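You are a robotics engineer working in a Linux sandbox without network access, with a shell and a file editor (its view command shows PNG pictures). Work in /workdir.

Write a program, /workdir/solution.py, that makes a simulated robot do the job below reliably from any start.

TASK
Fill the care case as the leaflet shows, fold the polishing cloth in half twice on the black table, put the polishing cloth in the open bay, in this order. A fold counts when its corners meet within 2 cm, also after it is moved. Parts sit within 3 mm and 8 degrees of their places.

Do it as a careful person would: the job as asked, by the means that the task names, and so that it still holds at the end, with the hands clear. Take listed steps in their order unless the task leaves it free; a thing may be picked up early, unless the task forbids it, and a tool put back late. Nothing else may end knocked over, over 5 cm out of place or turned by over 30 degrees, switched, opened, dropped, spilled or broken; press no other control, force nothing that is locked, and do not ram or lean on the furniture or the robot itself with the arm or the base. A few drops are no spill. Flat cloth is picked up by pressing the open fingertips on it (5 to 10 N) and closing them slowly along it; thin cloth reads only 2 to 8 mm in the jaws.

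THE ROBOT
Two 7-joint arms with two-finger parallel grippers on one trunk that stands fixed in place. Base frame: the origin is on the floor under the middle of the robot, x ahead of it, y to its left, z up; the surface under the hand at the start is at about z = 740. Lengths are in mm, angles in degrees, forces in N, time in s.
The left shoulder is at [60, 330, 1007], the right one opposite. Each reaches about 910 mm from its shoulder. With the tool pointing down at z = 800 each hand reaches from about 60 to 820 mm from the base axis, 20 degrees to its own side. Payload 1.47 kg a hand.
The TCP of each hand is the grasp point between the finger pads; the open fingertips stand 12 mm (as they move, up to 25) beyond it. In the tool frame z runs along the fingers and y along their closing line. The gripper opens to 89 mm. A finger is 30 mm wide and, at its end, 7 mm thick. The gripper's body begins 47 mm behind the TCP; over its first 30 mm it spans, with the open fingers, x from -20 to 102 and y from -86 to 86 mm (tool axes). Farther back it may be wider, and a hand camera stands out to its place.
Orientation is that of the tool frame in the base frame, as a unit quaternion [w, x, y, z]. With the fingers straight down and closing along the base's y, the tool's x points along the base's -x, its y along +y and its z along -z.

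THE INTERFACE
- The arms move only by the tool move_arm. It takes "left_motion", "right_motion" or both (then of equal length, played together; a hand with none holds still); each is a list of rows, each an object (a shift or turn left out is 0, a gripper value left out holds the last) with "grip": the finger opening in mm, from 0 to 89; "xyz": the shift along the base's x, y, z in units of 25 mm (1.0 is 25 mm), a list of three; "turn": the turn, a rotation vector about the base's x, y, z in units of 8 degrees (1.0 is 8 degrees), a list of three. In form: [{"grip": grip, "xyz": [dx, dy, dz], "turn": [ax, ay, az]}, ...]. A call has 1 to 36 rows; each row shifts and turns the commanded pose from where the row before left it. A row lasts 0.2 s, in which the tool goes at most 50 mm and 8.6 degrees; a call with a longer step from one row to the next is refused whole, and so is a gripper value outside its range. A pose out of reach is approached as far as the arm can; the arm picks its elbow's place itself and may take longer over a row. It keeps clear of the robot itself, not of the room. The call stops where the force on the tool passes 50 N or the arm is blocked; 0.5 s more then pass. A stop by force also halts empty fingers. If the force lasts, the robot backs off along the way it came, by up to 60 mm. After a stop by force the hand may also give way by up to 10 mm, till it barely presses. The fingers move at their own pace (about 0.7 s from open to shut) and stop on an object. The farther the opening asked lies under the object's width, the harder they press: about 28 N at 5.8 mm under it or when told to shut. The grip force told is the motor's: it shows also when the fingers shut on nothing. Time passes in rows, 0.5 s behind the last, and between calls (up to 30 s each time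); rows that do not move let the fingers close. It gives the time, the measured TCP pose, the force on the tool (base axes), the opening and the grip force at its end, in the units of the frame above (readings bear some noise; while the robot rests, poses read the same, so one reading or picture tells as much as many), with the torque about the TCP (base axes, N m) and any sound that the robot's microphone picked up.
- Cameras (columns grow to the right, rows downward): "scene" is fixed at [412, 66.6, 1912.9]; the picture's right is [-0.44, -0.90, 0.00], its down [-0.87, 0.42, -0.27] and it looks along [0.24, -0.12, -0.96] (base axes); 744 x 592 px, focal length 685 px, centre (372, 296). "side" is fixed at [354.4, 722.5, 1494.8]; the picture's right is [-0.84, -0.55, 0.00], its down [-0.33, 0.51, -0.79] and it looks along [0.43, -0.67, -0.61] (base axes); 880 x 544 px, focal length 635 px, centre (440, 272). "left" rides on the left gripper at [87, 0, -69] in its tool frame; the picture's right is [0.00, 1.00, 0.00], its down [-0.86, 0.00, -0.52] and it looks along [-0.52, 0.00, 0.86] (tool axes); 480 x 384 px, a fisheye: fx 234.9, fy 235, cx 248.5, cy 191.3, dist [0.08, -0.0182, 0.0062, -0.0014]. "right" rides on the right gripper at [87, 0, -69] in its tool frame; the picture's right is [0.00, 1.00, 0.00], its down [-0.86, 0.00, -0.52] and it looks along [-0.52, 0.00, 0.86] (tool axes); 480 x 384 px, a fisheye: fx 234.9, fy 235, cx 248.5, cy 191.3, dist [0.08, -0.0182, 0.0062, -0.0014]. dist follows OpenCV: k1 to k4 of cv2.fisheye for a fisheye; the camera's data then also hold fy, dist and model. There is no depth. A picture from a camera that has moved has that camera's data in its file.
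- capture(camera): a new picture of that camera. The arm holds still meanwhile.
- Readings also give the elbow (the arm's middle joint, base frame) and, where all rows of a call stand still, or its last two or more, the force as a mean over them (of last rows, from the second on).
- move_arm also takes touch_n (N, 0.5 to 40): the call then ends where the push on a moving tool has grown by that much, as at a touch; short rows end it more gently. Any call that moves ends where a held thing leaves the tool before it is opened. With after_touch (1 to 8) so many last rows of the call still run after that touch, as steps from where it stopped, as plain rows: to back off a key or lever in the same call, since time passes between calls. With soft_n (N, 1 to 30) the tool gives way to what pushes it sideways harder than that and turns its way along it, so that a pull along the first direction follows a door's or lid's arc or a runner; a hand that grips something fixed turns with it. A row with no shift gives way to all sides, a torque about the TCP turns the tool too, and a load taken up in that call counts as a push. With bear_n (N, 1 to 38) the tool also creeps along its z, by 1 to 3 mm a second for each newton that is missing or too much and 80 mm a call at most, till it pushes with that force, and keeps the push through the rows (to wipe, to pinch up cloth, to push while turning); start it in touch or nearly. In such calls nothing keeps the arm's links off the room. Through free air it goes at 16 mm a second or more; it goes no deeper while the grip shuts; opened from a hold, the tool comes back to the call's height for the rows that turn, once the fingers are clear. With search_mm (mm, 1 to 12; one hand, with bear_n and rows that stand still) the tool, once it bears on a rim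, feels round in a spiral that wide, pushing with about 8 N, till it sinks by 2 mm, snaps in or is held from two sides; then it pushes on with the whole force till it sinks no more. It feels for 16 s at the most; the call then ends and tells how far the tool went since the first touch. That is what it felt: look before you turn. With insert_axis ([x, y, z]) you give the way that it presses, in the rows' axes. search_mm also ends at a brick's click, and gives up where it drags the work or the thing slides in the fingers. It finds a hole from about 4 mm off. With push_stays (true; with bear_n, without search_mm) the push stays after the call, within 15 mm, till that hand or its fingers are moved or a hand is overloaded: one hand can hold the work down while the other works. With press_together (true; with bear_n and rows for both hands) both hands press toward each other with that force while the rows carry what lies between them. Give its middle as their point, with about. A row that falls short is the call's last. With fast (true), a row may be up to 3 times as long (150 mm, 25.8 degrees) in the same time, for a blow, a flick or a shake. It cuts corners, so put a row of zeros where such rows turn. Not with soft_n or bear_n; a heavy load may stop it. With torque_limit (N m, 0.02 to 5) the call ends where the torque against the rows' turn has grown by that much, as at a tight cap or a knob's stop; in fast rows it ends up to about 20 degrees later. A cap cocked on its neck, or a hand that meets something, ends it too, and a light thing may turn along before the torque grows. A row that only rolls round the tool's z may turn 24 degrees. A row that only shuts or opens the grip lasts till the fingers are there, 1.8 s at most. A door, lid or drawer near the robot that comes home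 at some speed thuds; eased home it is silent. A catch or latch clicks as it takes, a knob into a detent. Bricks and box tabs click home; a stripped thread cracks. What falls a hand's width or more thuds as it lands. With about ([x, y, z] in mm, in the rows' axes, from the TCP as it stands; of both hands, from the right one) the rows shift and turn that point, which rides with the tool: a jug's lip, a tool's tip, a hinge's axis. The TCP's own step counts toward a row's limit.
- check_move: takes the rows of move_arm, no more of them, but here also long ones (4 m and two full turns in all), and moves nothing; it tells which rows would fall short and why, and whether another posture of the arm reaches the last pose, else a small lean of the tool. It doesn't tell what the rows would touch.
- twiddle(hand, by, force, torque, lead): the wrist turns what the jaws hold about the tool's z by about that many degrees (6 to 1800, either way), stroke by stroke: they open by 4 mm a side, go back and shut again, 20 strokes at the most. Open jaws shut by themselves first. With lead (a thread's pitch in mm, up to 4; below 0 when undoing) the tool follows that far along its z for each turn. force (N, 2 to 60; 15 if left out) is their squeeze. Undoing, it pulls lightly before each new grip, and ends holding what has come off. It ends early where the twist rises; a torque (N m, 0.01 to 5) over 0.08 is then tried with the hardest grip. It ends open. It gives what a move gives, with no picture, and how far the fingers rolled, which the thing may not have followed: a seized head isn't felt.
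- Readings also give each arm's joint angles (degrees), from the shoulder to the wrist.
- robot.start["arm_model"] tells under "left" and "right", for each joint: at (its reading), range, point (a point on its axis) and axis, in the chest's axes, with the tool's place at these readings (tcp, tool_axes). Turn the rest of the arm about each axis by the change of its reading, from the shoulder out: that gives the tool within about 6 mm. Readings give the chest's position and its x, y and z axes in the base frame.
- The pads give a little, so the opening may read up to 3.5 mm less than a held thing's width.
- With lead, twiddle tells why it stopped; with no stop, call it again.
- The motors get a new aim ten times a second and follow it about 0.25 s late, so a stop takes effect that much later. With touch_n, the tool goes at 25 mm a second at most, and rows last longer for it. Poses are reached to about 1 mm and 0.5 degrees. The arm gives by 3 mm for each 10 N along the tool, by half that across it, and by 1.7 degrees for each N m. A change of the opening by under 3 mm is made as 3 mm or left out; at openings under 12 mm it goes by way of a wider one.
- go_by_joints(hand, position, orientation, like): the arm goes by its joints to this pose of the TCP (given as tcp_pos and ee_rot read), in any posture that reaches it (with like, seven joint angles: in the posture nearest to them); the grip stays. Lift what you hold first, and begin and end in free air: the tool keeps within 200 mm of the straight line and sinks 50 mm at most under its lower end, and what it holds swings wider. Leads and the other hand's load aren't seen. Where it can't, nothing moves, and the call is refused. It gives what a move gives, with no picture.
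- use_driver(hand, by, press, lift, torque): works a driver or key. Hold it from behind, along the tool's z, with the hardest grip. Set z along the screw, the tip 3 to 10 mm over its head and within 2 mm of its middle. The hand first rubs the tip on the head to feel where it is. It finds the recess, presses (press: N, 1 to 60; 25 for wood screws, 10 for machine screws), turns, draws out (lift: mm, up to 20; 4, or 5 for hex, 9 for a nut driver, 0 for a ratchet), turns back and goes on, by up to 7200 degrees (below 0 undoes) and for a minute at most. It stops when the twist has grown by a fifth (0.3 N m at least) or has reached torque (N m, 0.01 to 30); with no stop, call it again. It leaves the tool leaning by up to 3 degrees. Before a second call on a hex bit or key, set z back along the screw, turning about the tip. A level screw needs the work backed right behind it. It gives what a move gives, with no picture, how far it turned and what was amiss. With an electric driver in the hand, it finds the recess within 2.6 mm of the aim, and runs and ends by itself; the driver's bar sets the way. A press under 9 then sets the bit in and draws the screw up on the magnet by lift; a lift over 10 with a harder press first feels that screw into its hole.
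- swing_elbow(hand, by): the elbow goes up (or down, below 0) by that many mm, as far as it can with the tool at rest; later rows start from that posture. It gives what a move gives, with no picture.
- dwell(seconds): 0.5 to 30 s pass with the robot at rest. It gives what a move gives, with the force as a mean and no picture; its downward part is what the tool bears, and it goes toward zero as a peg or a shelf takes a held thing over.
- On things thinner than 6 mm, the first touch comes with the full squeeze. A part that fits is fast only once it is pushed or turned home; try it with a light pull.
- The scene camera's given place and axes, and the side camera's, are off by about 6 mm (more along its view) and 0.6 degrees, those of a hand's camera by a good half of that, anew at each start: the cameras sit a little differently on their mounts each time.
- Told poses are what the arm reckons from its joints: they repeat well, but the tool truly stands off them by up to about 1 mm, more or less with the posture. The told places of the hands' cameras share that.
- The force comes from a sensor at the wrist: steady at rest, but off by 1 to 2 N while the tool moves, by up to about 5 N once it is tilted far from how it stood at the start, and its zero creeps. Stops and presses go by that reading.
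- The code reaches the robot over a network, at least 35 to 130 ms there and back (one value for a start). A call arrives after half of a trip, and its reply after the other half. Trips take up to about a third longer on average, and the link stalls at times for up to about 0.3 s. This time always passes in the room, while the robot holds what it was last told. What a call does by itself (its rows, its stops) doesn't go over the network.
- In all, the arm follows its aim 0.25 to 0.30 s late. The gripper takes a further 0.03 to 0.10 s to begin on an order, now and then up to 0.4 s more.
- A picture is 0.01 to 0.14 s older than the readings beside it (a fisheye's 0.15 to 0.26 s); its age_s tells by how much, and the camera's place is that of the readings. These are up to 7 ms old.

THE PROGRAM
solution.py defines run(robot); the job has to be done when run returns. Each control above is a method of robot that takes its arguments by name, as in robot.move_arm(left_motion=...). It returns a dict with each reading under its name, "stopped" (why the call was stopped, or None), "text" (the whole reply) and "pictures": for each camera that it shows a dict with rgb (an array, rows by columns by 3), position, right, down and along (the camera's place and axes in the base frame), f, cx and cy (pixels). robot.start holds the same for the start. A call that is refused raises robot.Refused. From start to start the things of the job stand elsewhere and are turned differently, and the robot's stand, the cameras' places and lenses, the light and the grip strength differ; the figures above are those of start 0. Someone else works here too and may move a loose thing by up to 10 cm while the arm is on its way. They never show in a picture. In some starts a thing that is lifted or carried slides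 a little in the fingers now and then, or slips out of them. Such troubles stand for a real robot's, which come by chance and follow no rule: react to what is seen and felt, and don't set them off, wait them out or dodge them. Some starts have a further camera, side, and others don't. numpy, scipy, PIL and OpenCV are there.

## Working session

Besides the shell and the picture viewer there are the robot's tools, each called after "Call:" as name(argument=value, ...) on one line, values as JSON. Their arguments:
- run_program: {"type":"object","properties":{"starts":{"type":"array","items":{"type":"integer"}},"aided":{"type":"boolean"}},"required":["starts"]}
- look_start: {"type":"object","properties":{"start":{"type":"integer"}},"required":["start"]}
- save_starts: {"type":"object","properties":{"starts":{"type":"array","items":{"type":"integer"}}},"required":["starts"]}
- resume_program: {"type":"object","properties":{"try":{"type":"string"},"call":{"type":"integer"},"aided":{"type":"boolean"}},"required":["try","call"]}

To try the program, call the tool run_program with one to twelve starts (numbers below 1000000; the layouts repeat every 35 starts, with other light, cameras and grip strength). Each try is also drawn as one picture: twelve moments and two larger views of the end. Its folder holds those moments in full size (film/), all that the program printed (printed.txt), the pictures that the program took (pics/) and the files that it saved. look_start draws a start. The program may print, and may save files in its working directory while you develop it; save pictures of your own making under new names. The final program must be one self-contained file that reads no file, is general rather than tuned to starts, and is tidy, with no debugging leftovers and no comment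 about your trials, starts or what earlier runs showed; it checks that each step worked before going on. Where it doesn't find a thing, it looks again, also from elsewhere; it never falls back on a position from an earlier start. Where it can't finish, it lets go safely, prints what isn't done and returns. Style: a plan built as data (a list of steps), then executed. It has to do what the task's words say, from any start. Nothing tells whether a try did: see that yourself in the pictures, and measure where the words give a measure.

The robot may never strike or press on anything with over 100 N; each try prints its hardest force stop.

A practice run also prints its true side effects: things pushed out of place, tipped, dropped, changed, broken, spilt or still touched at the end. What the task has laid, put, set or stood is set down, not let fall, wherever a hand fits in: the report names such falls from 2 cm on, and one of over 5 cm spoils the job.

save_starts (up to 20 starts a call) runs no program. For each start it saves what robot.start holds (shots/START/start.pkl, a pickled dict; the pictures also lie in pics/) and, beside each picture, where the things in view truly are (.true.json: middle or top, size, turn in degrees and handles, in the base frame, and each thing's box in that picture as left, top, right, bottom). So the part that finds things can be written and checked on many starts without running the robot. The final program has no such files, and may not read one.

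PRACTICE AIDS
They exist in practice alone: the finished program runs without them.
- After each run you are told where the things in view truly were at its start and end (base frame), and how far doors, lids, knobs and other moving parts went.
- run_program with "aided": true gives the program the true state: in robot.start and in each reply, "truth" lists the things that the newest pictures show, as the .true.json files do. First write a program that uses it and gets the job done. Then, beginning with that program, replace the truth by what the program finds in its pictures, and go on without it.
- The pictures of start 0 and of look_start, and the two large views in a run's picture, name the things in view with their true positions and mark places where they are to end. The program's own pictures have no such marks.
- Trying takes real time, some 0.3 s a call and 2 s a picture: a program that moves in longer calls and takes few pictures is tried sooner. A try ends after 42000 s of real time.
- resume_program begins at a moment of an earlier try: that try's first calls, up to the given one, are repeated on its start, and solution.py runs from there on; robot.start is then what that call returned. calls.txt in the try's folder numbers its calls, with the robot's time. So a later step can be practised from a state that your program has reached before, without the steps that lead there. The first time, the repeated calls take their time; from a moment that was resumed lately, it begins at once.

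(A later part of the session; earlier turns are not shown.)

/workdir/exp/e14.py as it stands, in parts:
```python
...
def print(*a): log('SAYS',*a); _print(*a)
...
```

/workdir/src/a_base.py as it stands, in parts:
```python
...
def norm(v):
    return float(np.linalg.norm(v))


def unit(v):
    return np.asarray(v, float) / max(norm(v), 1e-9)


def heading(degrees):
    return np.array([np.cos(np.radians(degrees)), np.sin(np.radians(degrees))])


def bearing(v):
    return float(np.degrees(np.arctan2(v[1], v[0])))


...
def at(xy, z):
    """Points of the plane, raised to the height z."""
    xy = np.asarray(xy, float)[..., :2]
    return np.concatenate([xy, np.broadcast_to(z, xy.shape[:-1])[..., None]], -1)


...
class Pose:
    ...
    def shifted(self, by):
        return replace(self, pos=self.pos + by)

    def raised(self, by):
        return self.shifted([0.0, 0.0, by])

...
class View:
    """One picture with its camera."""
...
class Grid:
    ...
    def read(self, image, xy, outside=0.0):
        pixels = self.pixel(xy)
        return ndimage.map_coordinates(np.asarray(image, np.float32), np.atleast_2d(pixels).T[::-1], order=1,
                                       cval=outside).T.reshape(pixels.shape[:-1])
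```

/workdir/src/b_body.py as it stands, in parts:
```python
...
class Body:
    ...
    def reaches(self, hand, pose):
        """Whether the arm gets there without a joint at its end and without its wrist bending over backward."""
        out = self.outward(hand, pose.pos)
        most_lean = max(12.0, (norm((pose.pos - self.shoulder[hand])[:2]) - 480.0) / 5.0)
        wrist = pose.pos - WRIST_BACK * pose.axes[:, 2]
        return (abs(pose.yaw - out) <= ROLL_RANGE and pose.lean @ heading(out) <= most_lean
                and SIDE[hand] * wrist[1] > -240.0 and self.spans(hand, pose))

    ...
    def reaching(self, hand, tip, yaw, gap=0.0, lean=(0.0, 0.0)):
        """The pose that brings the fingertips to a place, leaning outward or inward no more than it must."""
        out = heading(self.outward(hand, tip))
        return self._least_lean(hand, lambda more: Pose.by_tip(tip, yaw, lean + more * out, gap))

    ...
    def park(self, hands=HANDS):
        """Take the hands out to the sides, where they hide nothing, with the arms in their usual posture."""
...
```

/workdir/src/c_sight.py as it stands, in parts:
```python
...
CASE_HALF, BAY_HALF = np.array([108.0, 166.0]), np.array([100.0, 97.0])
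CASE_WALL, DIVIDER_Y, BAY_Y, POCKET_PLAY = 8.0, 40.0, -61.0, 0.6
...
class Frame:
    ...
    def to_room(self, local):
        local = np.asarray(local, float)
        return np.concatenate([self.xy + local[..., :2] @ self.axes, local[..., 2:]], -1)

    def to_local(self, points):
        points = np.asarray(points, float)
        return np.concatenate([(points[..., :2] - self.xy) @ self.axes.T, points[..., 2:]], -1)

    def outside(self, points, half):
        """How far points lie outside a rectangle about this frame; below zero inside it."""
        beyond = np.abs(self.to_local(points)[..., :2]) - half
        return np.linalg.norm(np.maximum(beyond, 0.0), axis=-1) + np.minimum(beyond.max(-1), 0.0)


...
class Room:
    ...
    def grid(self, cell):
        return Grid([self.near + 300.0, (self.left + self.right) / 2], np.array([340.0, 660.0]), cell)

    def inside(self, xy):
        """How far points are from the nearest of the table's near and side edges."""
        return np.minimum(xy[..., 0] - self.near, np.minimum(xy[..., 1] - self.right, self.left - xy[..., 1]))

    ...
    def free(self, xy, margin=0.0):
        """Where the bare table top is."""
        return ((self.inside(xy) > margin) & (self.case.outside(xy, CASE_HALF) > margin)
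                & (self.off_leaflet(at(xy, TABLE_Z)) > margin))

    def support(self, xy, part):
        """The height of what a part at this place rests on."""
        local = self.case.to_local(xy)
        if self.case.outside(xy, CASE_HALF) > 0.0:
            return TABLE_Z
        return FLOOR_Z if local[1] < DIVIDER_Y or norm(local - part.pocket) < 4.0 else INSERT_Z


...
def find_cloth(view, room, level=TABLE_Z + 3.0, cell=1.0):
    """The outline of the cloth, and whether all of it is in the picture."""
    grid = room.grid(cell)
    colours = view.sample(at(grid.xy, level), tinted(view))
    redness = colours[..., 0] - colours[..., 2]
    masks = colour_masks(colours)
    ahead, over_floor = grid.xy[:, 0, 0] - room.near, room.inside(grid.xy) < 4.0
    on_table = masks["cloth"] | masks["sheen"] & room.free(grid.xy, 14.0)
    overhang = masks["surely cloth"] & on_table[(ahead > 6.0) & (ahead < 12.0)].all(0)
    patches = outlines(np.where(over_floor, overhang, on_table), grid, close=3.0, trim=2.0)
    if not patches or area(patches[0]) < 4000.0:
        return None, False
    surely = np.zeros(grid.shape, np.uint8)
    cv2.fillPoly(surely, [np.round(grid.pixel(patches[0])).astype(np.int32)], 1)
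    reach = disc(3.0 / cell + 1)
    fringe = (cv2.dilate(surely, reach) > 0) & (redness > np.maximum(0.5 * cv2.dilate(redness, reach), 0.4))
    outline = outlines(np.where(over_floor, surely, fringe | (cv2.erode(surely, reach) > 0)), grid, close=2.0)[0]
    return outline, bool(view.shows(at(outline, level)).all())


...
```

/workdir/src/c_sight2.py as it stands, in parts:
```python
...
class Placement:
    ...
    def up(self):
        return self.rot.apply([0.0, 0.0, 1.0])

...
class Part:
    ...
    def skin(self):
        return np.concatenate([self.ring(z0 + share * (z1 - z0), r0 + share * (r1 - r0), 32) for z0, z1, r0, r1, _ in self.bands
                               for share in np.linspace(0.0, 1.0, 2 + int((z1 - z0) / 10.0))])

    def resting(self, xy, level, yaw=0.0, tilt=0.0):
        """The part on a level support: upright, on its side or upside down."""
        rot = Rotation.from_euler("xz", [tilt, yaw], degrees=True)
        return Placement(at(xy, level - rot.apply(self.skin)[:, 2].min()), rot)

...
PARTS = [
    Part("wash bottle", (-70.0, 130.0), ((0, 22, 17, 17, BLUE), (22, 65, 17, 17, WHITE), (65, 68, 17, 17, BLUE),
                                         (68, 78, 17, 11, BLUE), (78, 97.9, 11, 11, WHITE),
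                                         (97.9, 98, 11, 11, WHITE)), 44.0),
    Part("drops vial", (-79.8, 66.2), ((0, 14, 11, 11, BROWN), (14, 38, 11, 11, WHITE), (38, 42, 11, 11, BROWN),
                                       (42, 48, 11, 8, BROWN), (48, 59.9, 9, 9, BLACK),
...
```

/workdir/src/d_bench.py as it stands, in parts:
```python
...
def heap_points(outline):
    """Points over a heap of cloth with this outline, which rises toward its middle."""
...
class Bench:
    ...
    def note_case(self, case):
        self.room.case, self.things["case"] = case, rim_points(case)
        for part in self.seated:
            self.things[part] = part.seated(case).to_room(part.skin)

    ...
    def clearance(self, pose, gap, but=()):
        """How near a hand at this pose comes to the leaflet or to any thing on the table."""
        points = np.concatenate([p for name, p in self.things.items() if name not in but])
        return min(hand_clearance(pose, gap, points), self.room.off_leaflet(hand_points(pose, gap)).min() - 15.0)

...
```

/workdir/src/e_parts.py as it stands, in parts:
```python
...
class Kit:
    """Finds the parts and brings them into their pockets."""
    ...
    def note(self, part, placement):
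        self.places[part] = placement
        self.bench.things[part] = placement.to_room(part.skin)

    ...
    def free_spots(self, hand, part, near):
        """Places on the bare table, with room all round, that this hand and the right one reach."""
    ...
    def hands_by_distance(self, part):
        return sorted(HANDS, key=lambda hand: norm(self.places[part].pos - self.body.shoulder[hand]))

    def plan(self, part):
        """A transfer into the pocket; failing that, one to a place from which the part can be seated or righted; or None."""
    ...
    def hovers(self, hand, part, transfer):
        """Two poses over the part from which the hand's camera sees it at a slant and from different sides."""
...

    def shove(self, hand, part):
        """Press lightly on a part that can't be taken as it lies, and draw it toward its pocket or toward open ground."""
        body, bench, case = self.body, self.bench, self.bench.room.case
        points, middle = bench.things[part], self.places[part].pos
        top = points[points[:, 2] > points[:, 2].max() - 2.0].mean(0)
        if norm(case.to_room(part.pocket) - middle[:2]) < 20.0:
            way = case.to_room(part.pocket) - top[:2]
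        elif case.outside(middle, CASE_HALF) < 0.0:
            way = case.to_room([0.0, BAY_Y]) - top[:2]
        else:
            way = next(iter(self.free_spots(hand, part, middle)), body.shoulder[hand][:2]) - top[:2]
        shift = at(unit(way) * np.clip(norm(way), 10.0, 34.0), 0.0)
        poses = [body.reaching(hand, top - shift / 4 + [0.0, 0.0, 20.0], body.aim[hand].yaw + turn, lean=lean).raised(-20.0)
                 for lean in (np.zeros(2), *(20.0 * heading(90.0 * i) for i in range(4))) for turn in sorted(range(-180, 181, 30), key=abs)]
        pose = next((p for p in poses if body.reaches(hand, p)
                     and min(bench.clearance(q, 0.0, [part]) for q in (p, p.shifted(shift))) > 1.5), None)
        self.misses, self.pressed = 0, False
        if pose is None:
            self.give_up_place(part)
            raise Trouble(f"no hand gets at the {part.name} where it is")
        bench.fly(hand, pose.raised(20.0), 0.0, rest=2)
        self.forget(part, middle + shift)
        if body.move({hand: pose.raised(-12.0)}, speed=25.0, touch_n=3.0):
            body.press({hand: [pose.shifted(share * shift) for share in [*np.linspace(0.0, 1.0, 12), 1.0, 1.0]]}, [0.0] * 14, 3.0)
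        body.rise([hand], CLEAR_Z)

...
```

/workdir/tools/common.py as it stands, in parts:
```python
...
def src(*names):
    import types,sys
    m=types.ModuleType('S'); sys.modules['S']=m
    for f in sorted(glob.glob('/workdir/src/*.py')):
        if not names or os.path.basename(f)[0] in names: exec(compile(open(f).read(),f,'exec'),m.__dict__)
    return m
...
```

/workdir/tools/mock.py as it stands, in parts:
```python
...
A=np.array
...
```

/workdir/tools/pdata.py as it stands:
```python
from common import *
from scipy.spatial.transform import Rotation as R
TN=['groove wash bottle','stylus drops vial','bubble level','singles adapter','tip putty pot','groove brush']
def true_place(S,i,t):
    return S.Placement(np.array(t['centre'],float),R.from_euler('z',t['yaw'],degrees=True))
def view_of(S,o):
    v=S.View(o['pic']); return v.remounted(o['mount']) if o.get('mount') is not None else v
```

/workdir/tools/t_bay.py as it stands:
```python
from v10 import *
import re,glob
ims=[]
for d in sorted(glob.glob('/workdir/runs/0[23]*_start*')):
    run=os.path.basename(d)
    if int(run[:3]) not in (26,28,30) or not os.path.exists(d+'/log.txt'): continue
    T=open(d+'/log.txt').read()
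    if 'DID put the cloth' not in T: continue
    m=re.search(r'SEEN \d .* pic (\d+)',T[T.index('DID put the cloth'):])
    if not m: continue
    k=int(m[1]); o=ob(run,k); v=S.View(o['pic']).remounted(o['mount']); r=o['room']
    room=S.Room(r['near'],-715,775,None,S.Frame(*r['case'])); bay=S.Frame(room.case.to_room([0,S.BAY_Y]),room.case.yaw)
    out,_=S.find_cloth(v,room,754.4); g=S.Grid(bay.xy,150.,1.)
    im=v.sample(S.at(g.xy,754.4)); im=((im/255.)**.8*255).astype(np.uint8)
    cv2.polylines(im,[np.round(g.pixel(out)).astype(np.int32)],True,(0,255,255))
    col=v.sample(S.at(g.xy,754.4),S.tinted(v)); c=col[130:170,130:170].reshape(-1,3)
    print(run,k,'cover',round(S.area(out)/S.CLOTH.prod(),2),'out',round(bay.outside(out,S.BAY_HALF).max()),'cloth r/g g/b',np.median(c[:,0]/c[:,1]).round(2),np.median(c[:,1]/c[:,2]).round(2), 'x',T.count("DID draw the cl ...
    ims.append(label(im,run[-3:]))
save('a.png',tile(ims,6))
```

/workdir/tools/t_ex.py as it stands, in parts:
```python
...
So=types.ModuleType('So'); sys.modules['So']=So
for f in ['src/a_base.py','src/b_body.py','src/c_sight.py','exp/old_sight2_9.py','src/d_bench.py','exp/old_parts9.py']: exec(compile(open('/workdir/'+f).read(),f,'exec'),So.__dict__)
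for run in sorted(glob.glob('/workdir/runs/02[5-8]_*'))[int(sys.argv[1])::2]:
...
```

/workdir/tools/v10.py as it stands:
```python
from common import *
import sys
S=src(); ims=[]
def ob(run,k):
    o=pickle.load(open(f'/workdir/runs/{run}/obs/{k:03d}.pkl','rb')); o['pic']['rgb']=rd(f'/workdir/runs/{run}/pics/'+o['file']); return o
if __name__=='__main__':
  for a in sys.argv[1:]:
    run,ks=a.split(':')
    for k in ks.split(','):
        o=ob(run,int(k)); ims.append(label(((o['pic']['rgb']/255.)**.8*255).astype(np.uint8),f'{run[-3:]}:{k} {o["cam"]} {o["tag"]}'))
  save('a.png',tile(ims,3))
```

View /workdir/view/a.png

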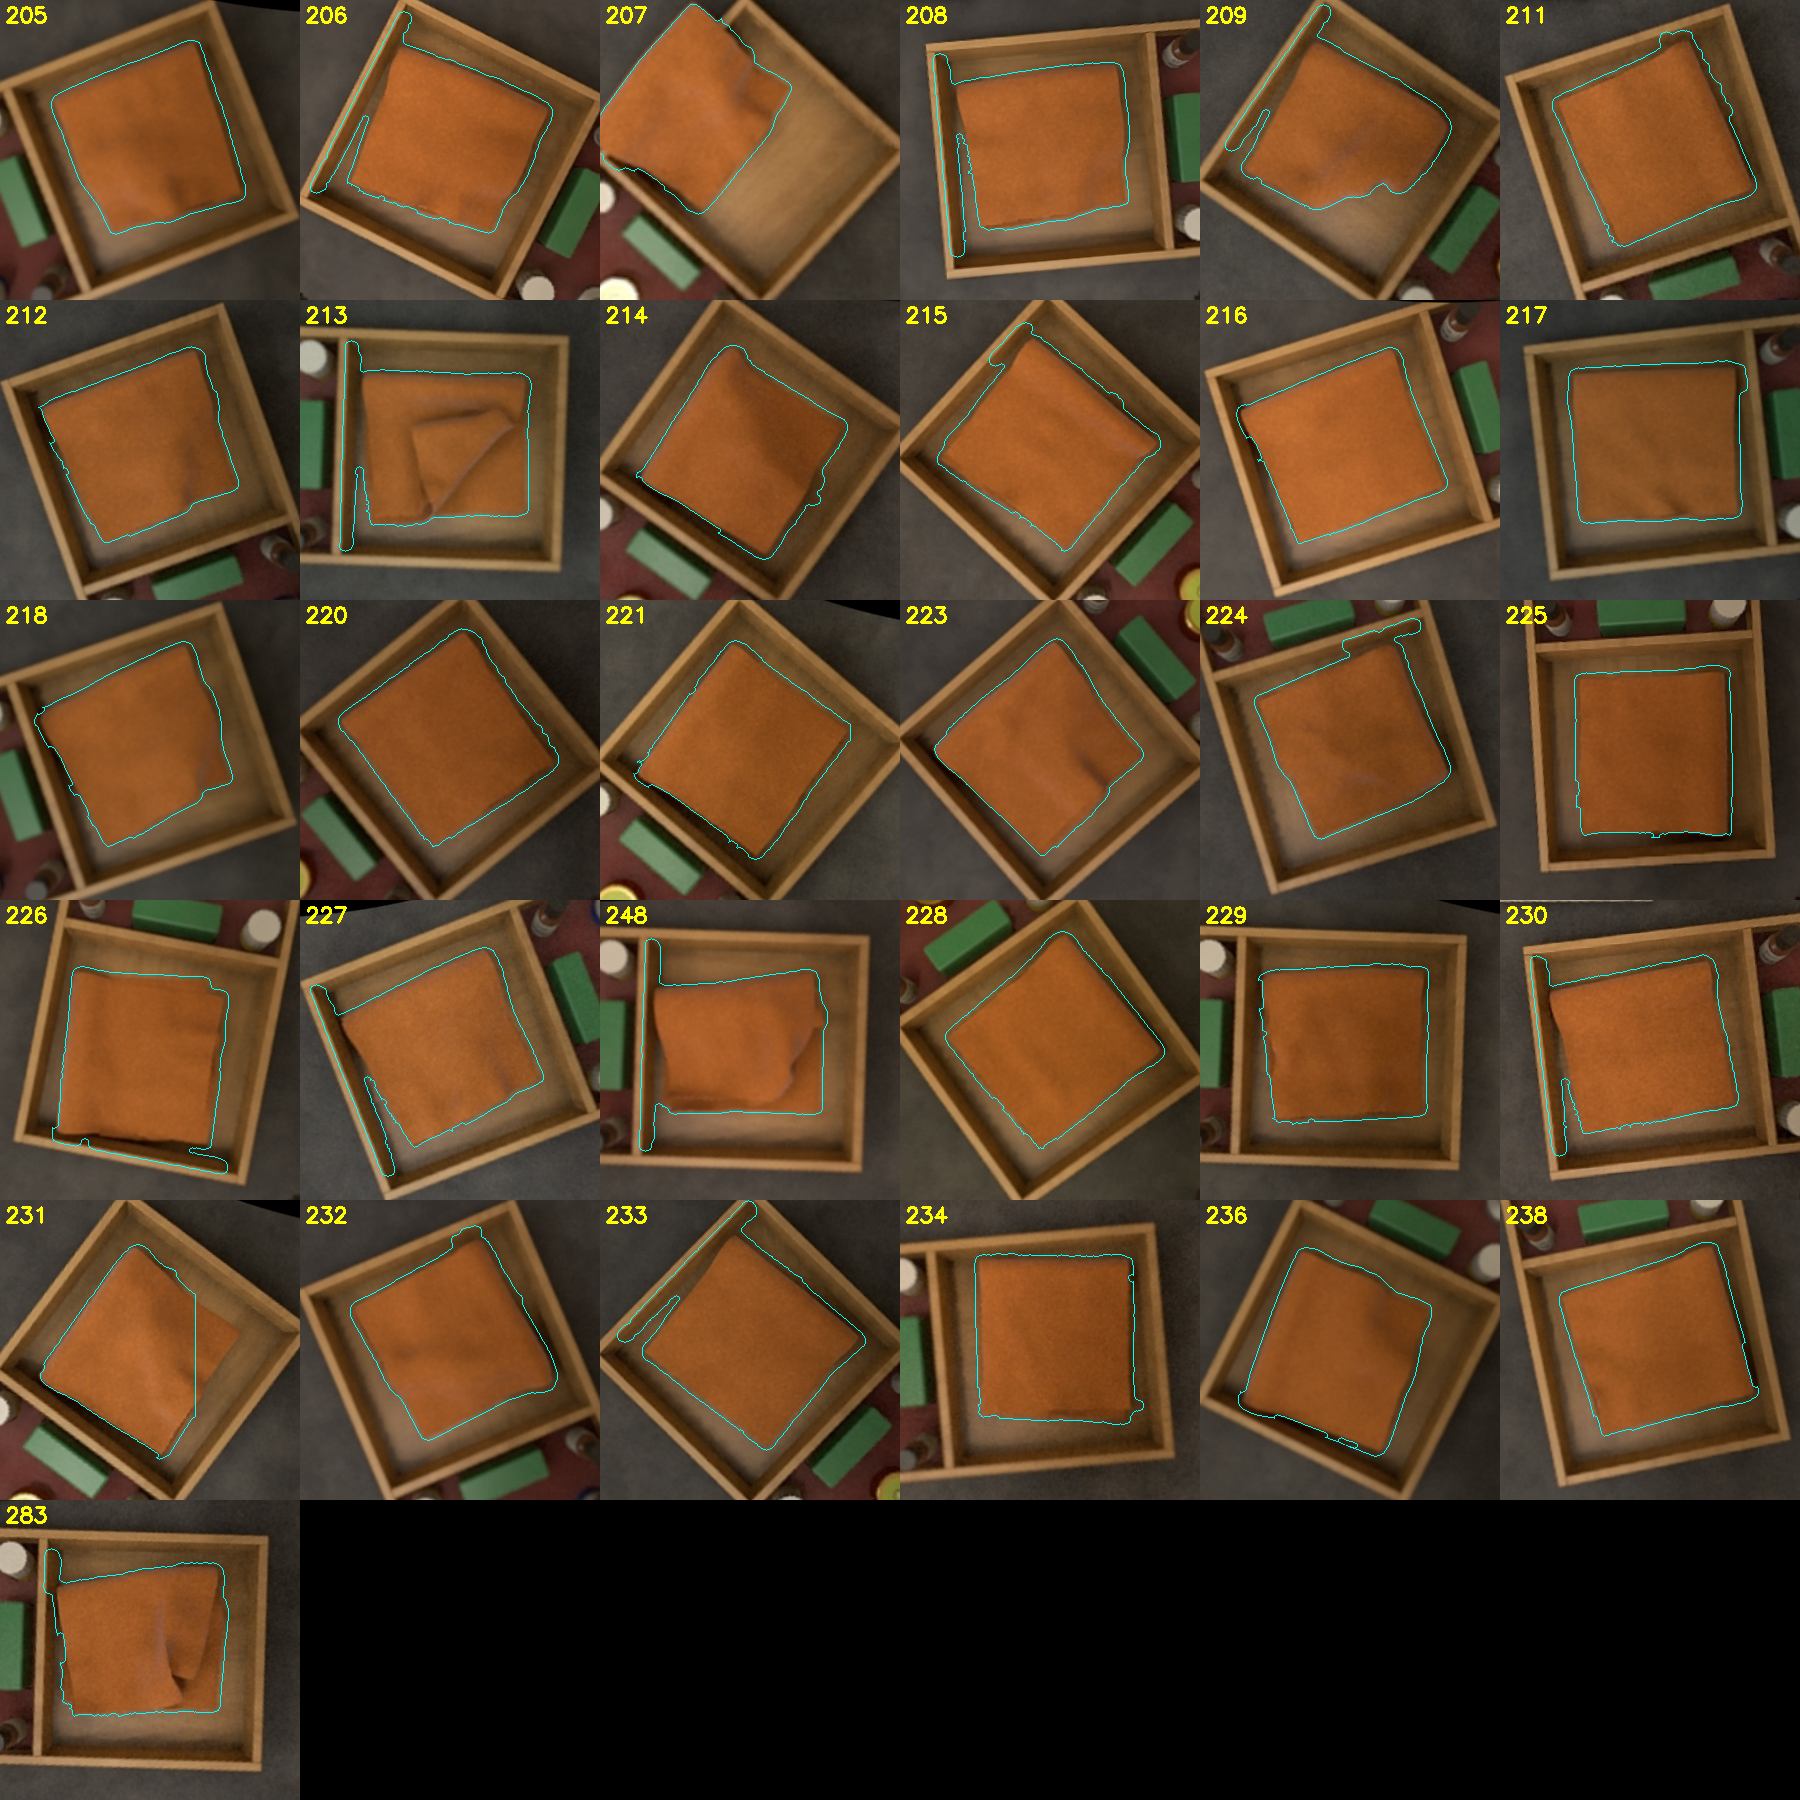

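```bash
cd /workdir; for f in b_body c_sight e_parts f_cloth g_plan; do cp src/$f.py exp/old10_$f.py; done
python - <<'E'
import re
def sub(f,a,b):
    s=open(f).read(); assert s.count(a)==1,(f,a,s.count(a)); open(f,'w').write(s.replace(a,b))
f='src/c_sight.py'
sub(f,'''    on_table = masks["cloth"] | masks["sheen"] & room.free(grid.xy, 14.0)
''','''    on_table = masks["cloth"] | masks["sheen"] & room.free(grid.xy, 14.0)
    if on_table.any():
        shaded_wall = (room.case.outside(grid.xy, CASE_HALF) < 14.0) & (redness < 0.6 * np.percentile(redness[on_table], 70))
        on_table &= ~shaded_wall
''')
E
cd tools; python t_bay.py | awk '{print $1,$4,$6}' | tr '\n' ';'; grep -n "find_cloth" ../src/*.py; cat t_186.py | head -30
```

```text
026_start205 0.26 -11;026_start206 0.26 -1;026_start207 0.25 44;026_start208 0.26 -7;026_start209 0.23 -1;026_start211 0.27 0;026_start212 0.26 -11;026_start213 0.26 -6;026_start214 0.26 -9;026_start215 0.27 -2;026_start216 0.27 1;028_start217 0.27 -1;028_start218 0.26 0;028_start220 0.28 -3;028_start221 0.27 -1;028_start223 0.26 -7;028_start224 0.25 -3;028_start225 0.27 -7;028_start226 0.28 5;028_start227 0.26 -5;028_start248 0.23 5;030_start228 0.27 -6;030_start229 0.26 -6;030_start230 0.26 1;030_start231 0.22 -7;030_start232 0.26 -2;030_start233 0.27 0;030_start234 0.27 1;030_start236 0.26 2;030_start238 0.27 -3;030_start283 0.24 2;../src/c_sight.py:241:def find_cloth(view, room, level=TABLE_Z + 3.0, cell=1.0):
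../src/e_parts.py:129:                self.heap = heap_points(find_cloth(view, self.bench.room, TABLE_Z + 12.0, 3.0)[0])
../src/f_cloth.py:93:                outline, _ = find_cloth(self.bench.overlook(), room, cell=2.0)
../src/f_cloth.py:99:            outline, whole = find_cloth(view, room, level)
../src/f_cloth.py:591:        outline, _ = find_cloth(view, self.bench.room, TABLE_Z + 3.0)
from mock import *
from pdata import *
import sys,time
S=src(); O={o['k']:o for o in obs('025_start186')}
M,W=bench(S,11); K=S.Kit(W); part=S.PARTS[3]
ims=[]
for a,b in ((36,37),(39,40),(42,43),(45,46),(48,49),(51,52),(54,55)):
    T=O[a]['T']; t=T['singles adapter']; W.room.case=S.Frame(A(T['care case']['centre'][:2]),T['care case']['yaw'])
    sights=[S.Sight(view_of(S,O[k])) for k in (a,b)]; xy=A(t['centre'][:2]); t0=time.time()
    guesses=[S.find_near(s,W.room,part,tilt,xy,30.).placement for s in sights for tilt in S.TILTS]
    best=max((S.fit_level(sights,part,g) for g in guesses),key=lambda f:f.score)
    fr=[S.triangulate(sights,part,g) for g in guesses[:3]]
    d=lambda f:f"{f.score:.0f}/{f.likeness:.2f} {np.round(f.placement.pos-t['centre']).astype(int)} t{f.placement.tilt:.0f} b{S.bearing(f.placement.up):.0f}"
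    print(a,t.get('tilt'),'level',d(best),'| free',*map(d,fr),f'{time.time()-t0:.1f}')
    f=max(fr,key=lambda f:f.score)
    for s in sights:
        u=s.view.project(t['centre']).astype(int); im=zoom(s.view.rgb[max(u[1]-45,0):u[1]+45,u[0]-45:u[0]+45],2.4).copy()
        for h in s.view.project(f.placement.to_room(part.hulls)): cv2.polylines(im,[cv2.convexHull(((h-[u[0]-45,max(u[1]-45,0)])*2.4).astype(np.int32))],True,(0,255,255),1)
        ims.append(im)
print(t)
save('a.png',tile(ims,6))
```

View /workdir/view/a.png

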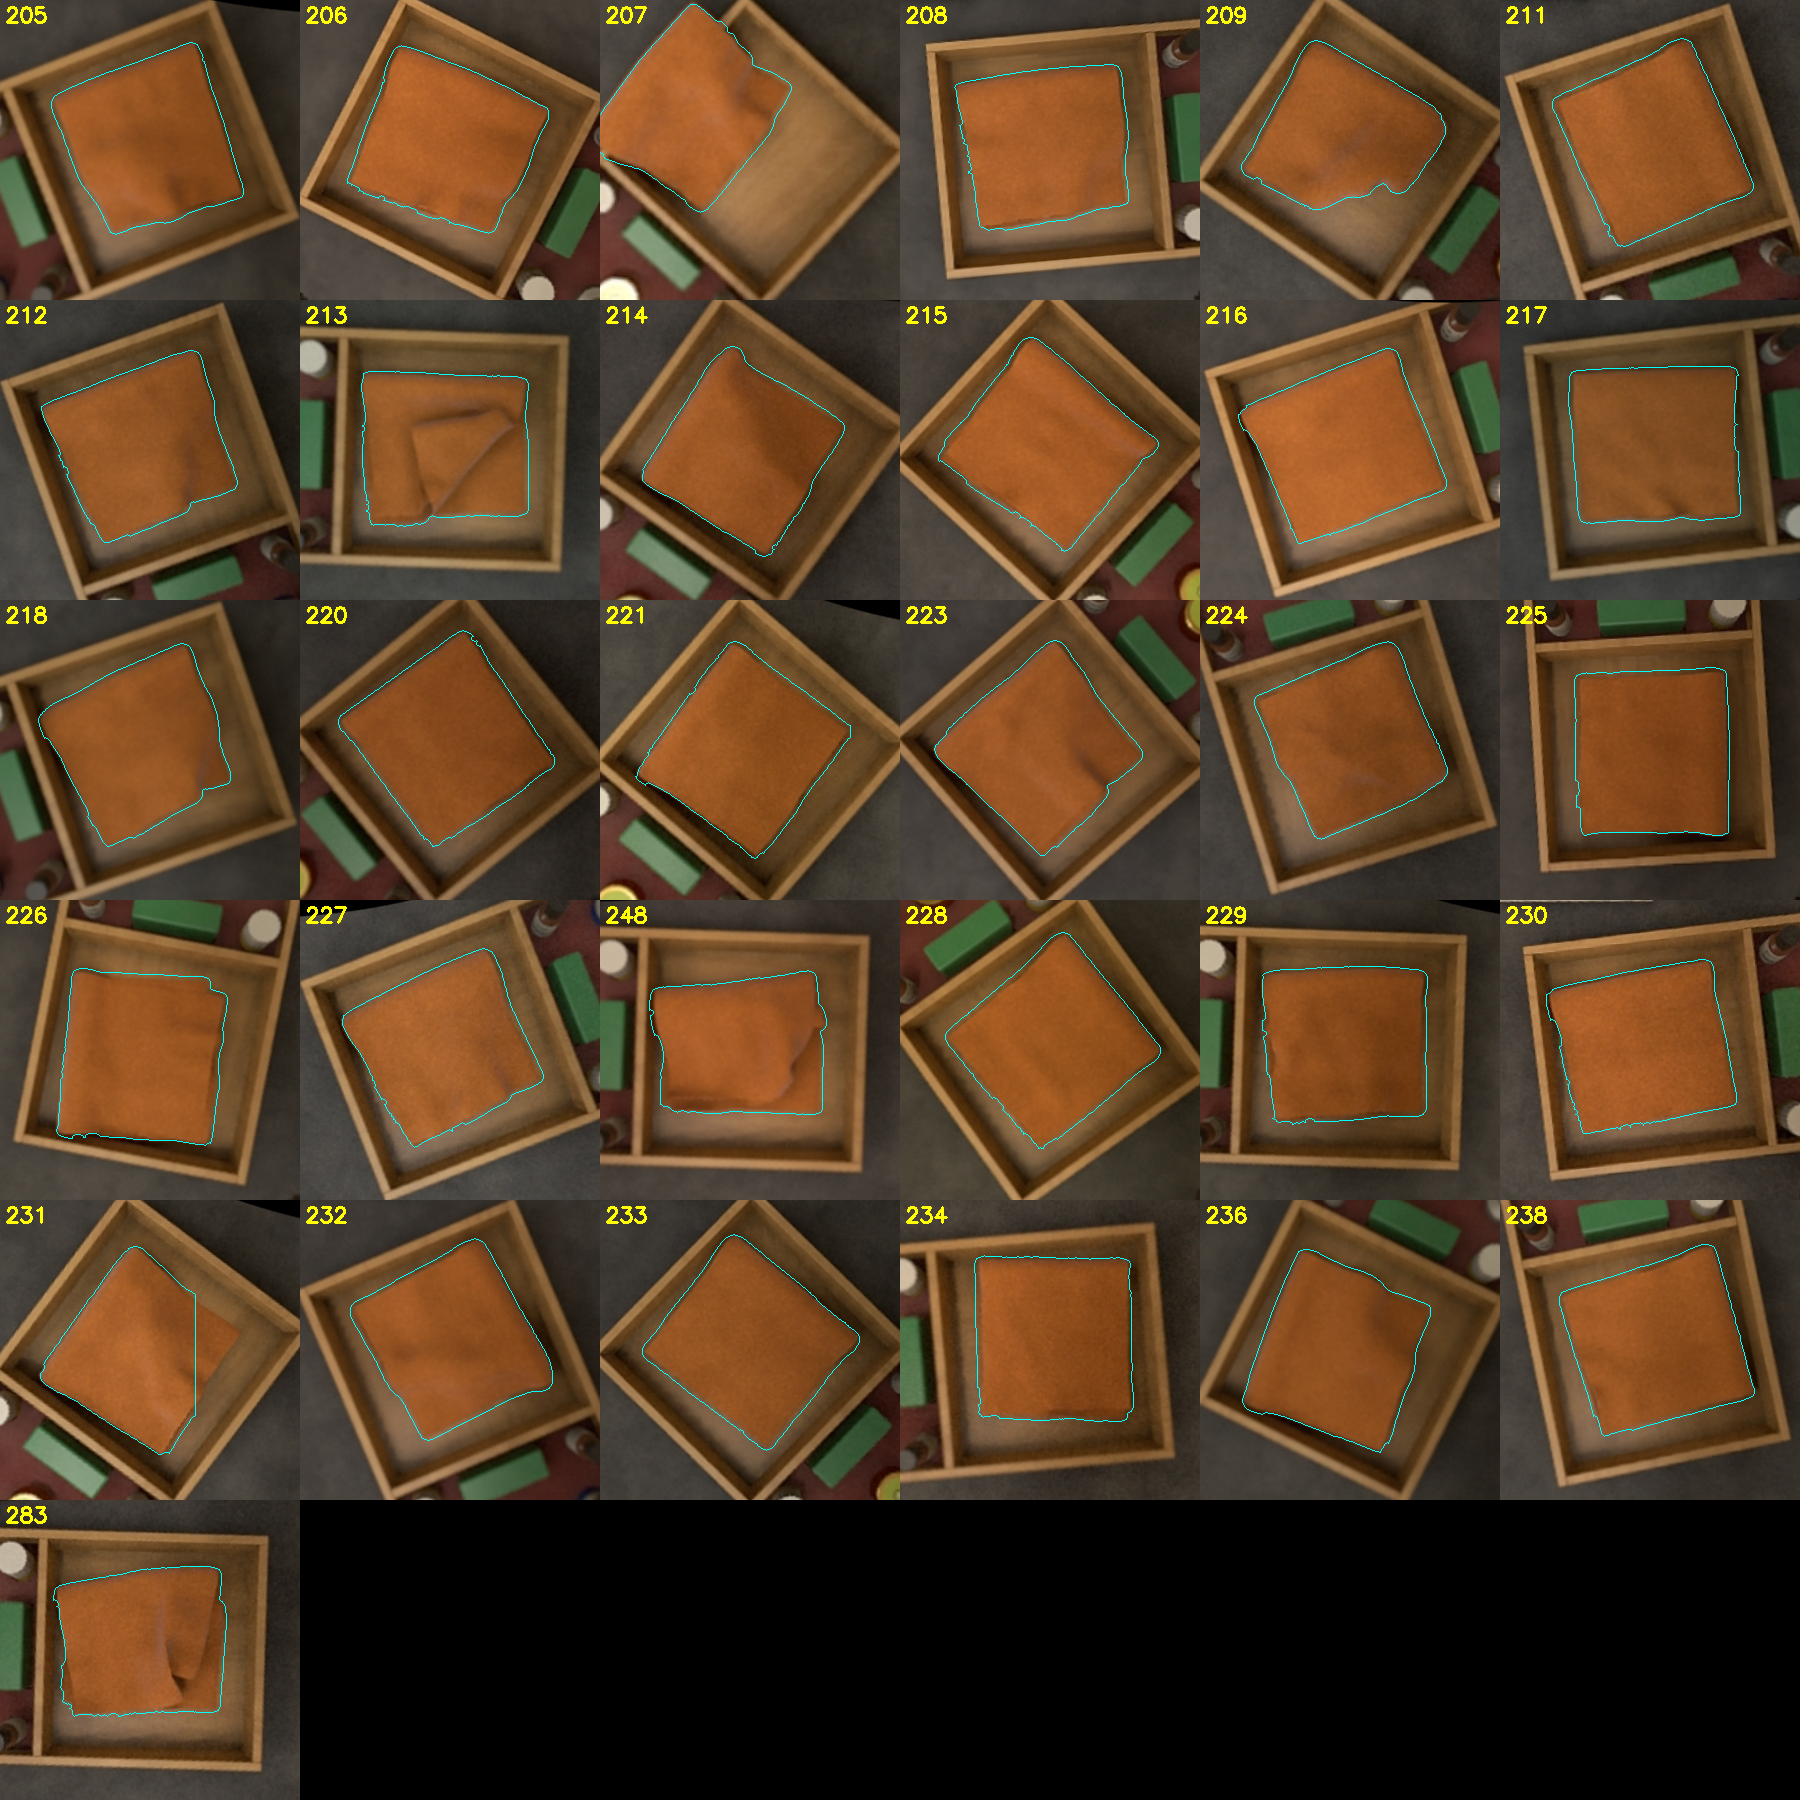

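```bash
cd /workdir; sed -i 's/CASE_HALF) < 14.0) & (redness < 0.6/CASE_HALF) < 8.0) \& (redness < 0.6/' src/c_sight.py; cd tools; python t_bay.py | awk '{print $6}' | tr '\n' ' '; echo; cat t_fall.py; cat t_sh.py | head -40; grep -h -B1 -A1 'SHOVE' ../runs/0{26,28,30}*/log.txt | grep -v '^  \[' | cut -c1-160 | head -30
```

```text
-11 -1 44 -7 -1 0 -11 -6 -9 -2 1 -1 0 -3 -1 -7 -3 -7 5 -5 5 -6 -6 1 -7 -2 0 1 2 -3 2 
from mock import *
from pdata import *
import time
S=src(); rng=np.random.default_rng(1)
for n in map(int,sys.argv[1:]):
    M,W=bench(S,n); K=S.Kit(W); T=M.T
    view=S.View(M.start['pictures']['scene']); o,_=S.find_cloth(view,W.room,752,3.0); K.heap=S.heap_points(o)
    for i,p in enumerate(S.PARTS):
        if TN[i] in T: K.note(p,true_place(S,i,T[TN[i]]))
    for i,p in enumerate(S.PARTS[:2]):
        if p not in K.places: continue
        keep=K.places[p]; out=[]
        d0=S.norm(keep.pos[:2]-[60,330])
        for b in (0,45,90,180):
            bb=S.bearing(keep.pos[:2]-[60,330])+b; xy=keep.pos[:2]+S.heading(bb)*(p.height/2+p.half[0])
            if W.room.inside(xy)<10: continue
            t0=time.time(); K.note(p,p.resting(xy,740.,bb+90,90)); out.append(f"{b}:")
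            for _ in range(5):
                t=K.plan(p)
                if t is None: out[-1]+='NONE'; break
                out[-1]+=f"{t.hand[0]}{t.grip.pitch}>"; K.note(p,t.put.placement)
                if t.put.placement.tilt<1: break
            else: out[-1]+='LOOP'
            out[-1]+=f'({time.time()-t0:.0f})'
        K.note(p,keep); print(n,p.name,round(d0),*out,flush=True)
from mock import *
from pdata import *
import time
S=src()
for n,i,bs in ((34,0,(0,45,90)),(0,0,(0,45)),(10,0,(0,90)),(10,1,(0,)),(2,0,(90,))):
  for b in bs:
    M,W=bench(S,n); K=S.Kit(W); T=M.T; B=W.body
    view=S.View(M.start['pictures']['scene']); o,_=S.find_cloth(view,W.room,752,3.0); K.heap=S.heap_points(o)
    for j,p in enumerate(S.PARTS):
        if TN[j] in T and j>=i: K.note(p,true_place(S,j,T[TN[j]]))
    p=S.PARTS[i]; keep=K.places[p]; B.park(); M.touch=lambda P:False; M.but=(p,)
    bb=S.bearing(keep.pos[:2]-[60,330])+b; xy=keep.pos[:2]+S.heading(bb)*(p.height/2+p.half[0])
    K.note(p,p.resting(xy,740.,bb+90,90)); out=[]
    for k in range(4):
        pl=K.places[p]; picks=[g.pitch for g in K.grips(p,S.ALL_PITCHES) if K.stance('left',g,pl,True)]
        t=K.plan(p); out.append((pl.pos[:2].round().tolist(),round(S.norm(pl.pos[:2]-[60,330])),picks,t and t.grip.pitch,round(min(np.linalg.norm(W.things[q][:,None,:2]-W.things[p][::9,:2],axis=-1).min() for q in W.things if q is not p))))
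        if t: break
        try:
            hv=K.hovers('left',p,None); K.shove('left',p); out.append(('shoved',round(S.norm(B.aim['left'].lean)))); K.note(p,S.replace(pl,pos=S.at(K.lost_at,pl.pos[2])))
        except S.Trouble as e: out.append(str(e)); break
    print(n,p.name,b,out,M.warn)
```

```bash
cd /workdir; python - <<'E'
f='src/e_parts.py'; s=open(f).read()
a=s.index('    def shove(self, hand, part):'); b=s.index('        self.misses, self.pressed = 0, False\n        if pose is None')
s=s[:a]+'''    def shoves(self, hand, part, top):
        """The shifts by which a part may be drawn toward its pocket or toward open ground, the most useful first."""
        bench, case = self.bench, self.bench.room.case
        points, middle = bench.things[part][::5, :2], self.places[part].pos
        in_case = case.outside(middle, CASE_HALF) < 0.0
        if norm(case.to_room(part.pocket) - middle[:2]) < 20.0:
            way = case.to_room(part.pocket) - top[:2]
        elif in_case:
            way = case.to_room([0.0, BAY_Y]) - top[:2]
        else:
            way = next(iter(self.free_spots(hand, part, middle)), self.body.shoulder[hand][:2]) - top[:2]
        others = KDTree(np.concatenate([skin[:, :2] for thing, skin in bench.things.items() if thing is not part]))

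        def use(shift):
            return 0.3 * shift @ unit(way) + (0.0 if in_case else min(others.query(points + shift / 2)[0].min(), 30.0))

        shifts = [heading(bearing(way) + turn) * np.clip(norm(way), 10.0, 34.0) for turn in range(0, 360, 30)]
        return sorted((shift for shift in shifts if bench.room.inside(middle[:2] + shift) > min(bench.room.inside(middle), 40.0) - 1.0),
                      key=use, reverse=True)

    def shove(self, hand, part):
        """Press lightly on a part that can't be taken as it lies, and draw it along."""
        body, bench = self.body, self.bench
        points, middle = bench.things[part], self.places[part].pos
        top = points[points[:, 2] > points[:, 2].max() - 2.0].mean(0)
        leans = [np.zeros(2), *(20.0 * heading(90.0 * i) for i in range(4))]
        options = ((body.reaching(hand, top + at(-shift / 4, 20.0), body.aim[hand].yaw + turn, lean=lean).raised(-20.0), at(shift, 0.0))
                   for shift in self.shoves(hand, part, top) for lean in leans for turn in sorted(range(-180, 181, 30), key=abs))
        pose, shift = next(((p, shift) for p, shift in options if body.reaches(hand, p)
                            and all(bench.clearance(q, 0.0, [part]) > 1.5 for q in (p, p.shifted(shift)))), (None, None))
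'''+s[b:]
open(f,'w').write(s)
E
cd tools; cat > t_fall2.py <<'E'
from mock import *
from pdata import *
import time
S=src(); rng=np.random.default_rng(int(sys.argv[1]))
def trial(n,i,xy=None,yaw=None):
    M,W=bench(S,n); K=S.Kit(W); T=M.T; B=W.body; case=W.room.case
    view=S.View(M.start['pictures']['scene']); o,_=S.find_cloth(view,W.room,752,3.0); K.heap=S.heap_points(o)
    W.seated=list(S.PARTS[:i]); W.note_case(case)
    for j,p in enumerate(S.PARTS):
        if TN[j] in T and j>i: K.note(p,true_place(S,j,T[TN[j]]))
    p=S.PARTS[i]; B.park(); M.touch=lambda P:False; M.but=(p,)
    def fits(pl):
        sk=pl.to_room(p.skin); lvl=W.room.support(pl.pos[:2],p); out=case.outside(sk[:,:2],S.CASE_HALF); loc=case.to_local(sk)[:,1]
        if lvl==740: ok=out.min()>0
        elif loc.mean()<S.DIVIDER_Y: ok=out.max()<-8 and loc.max()<36
        else: ok=out.max()<-8 and loc.min()>44
        return ok and W.room.inside(pl.pos)>15 and all(np.linalg.norm(v[::3,None,:2]-sk[::7,:2],axis=-1).min()>1 for q,v in W.things.items() if q is not p and q!='case')
    while True:
        c=xy if xy is not None else case.to_room(rng.uniform(-1,1,2)*(S.CASE_HALF+45))
        pl=p.resting(c,W.room.support(c,p),rng.uniform(0,360) if yaw is None else yaw,rng.choice([90,90,90,0,180]) if xy is None else 90)
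        if xy is not None or fits(pl) and (case.to_local(c)[1]>0): break
    K.note(p,pl); out=[]; t0=time.time(); first=f"{n} {p.name} {case.to_local(c).round()} t{pl.tilt:.0f}"
    for k in range(10):
        pl=K.places[p]; t=K.plan(p)
        if t:
            out.append(f'{t.hand[0]}{t.grip.pitch}')
            if t.into_case: out.append('OK'); break
            K.note(p,t.put.placement); continue
        try:
            h=K.hands_by_distance(p)[0]; K.hovers(h,p,None); K.shove(h,p); d=K.lost_at-pl.pos[:2]; out.append('sh')
            if pl.tilt==90 and not p.long: ax=pl.up[:2]; d=(d@ax)*ax+.5*(d-(d@ax)*ax)
            for share in (1,.75,.5,.25,0):
                q=S.replace(pl,pos=pl.pos+S.at(d*share,0))
                if fits(q): break
            K.note(p,q)
        except S.Trouble as e: out.append(str(e)); break
    print(first,*out,f'{time.time()-t0:.0f}s','' if out[-1]=='OK' else '<<<<',flush=True)
if sys.argv[1]=='0': trial(27,0,A([604.,-70.5]),-63+0); trial(27,0,A([604.,-70.5]),117)
t0=time.time()
while time.time()-t0<200: trial(int(rng.integers(35)),int(rng.integers(6)))
E
(python t_fall2.py 0 > /tmp/f0 2>&1 &); python t_fall2.py 1 > /tmp/f1 2>&1; sleep 15; head -2 /tmp/f0; cat /tmp/f0 /tmp/f1 | wc -l; grep -h -v OK /tmp/f0 /tmp/f1; grep -h 'sh.*OK' /tmp/f0 /tmp/f1 | head -30
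```

```text
27 wash bottle [-94. 191.] t90 sh sh l24 r0 OK 5s 
27 wash bottle [-94. 191.] t90 sh sh r-70 r0 OK 4s 
47
16 singles adapter [ -5. 203.] t90 sh sh sh sh sh sh sh sh sh sh 16s <<<<
27 wash bottle [-94. 191.] t90 sh sh l24 r0 OK 5s 
27 wash bottle [-94. 191.] t90 sh sh r-70 r0 OK 4s 
26 wash bottle [-148.  153.] t180 r115 r52 r-16 OK 2s 
28 groove brush [-107.  199.] t90 sh r70 r-60 r0 OK 6s 
17 wash bottle [ 39. 194.] t180 r-152 r52 r0 OK 3s 
2 singles adapter [ 62. 187.] t90 sh r-90 r-60 r0 OK 11s 
9 singles adapter [130. 105.] t180 sh r152 l-152 r-60 r-8 OK 20s 
23 bubble level [ 8. 10.] t90 sh r-60 r16 OK 17s 
18 groove brush [-131.  156.] t180 r152 r115 r44 r0 OK 8s 
17 wash bottle [-12.   3.] t90 sh r90 r24 r0 OK 4s 
3 wash bottle [ -6. 132.] t180 r115 r-60 r0 OK 5s 
26 singles adapter [-53. 208.] t90 sh sh r52 r-60 r-8 OK 9s 
5 drops vial [-52. 187.] t90 sh r-70 r0 OK 11s 
33 groove brush [149. 109.] t90 sh r-90 r36 r0 OK 6s 
30 singles adapter [ -2. 199.] t90 sh r-60 r0 OK 9s 
17 putty pot [-60. 211.] t90 sh r-90 r-70 r0 OK 24s 
8 groove brush [-130.  195.] t90 r-60 r0 OK 2s 
27 wash bottle [142. 107.] t180 r128 r44 r0 OK 4s 
4 wash bottle [-128.  180.] t180 r-144 r52 r0 OK 4s 
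4 wash bottle [127.  72.] t0 r0 OK 1s 
30 wash bottle [ 23. 197.] t180 r-144 r52 r0 OK 5s 
12 groove brush [-35. 206.] t0 r0 OK 1s 
10 wash bottle [137. 195.] t180 r-144 r-70 r0 OK 4s 
9 wash bottle [-89. 207.] t90 r-60 r0 OK 2s 
30 putty pot [-65. 195.] t90 sh r-70 r0 OK 20s 
25 putty pot [-58.  14.] t90 sh r-60 r0 OK 18s 
```

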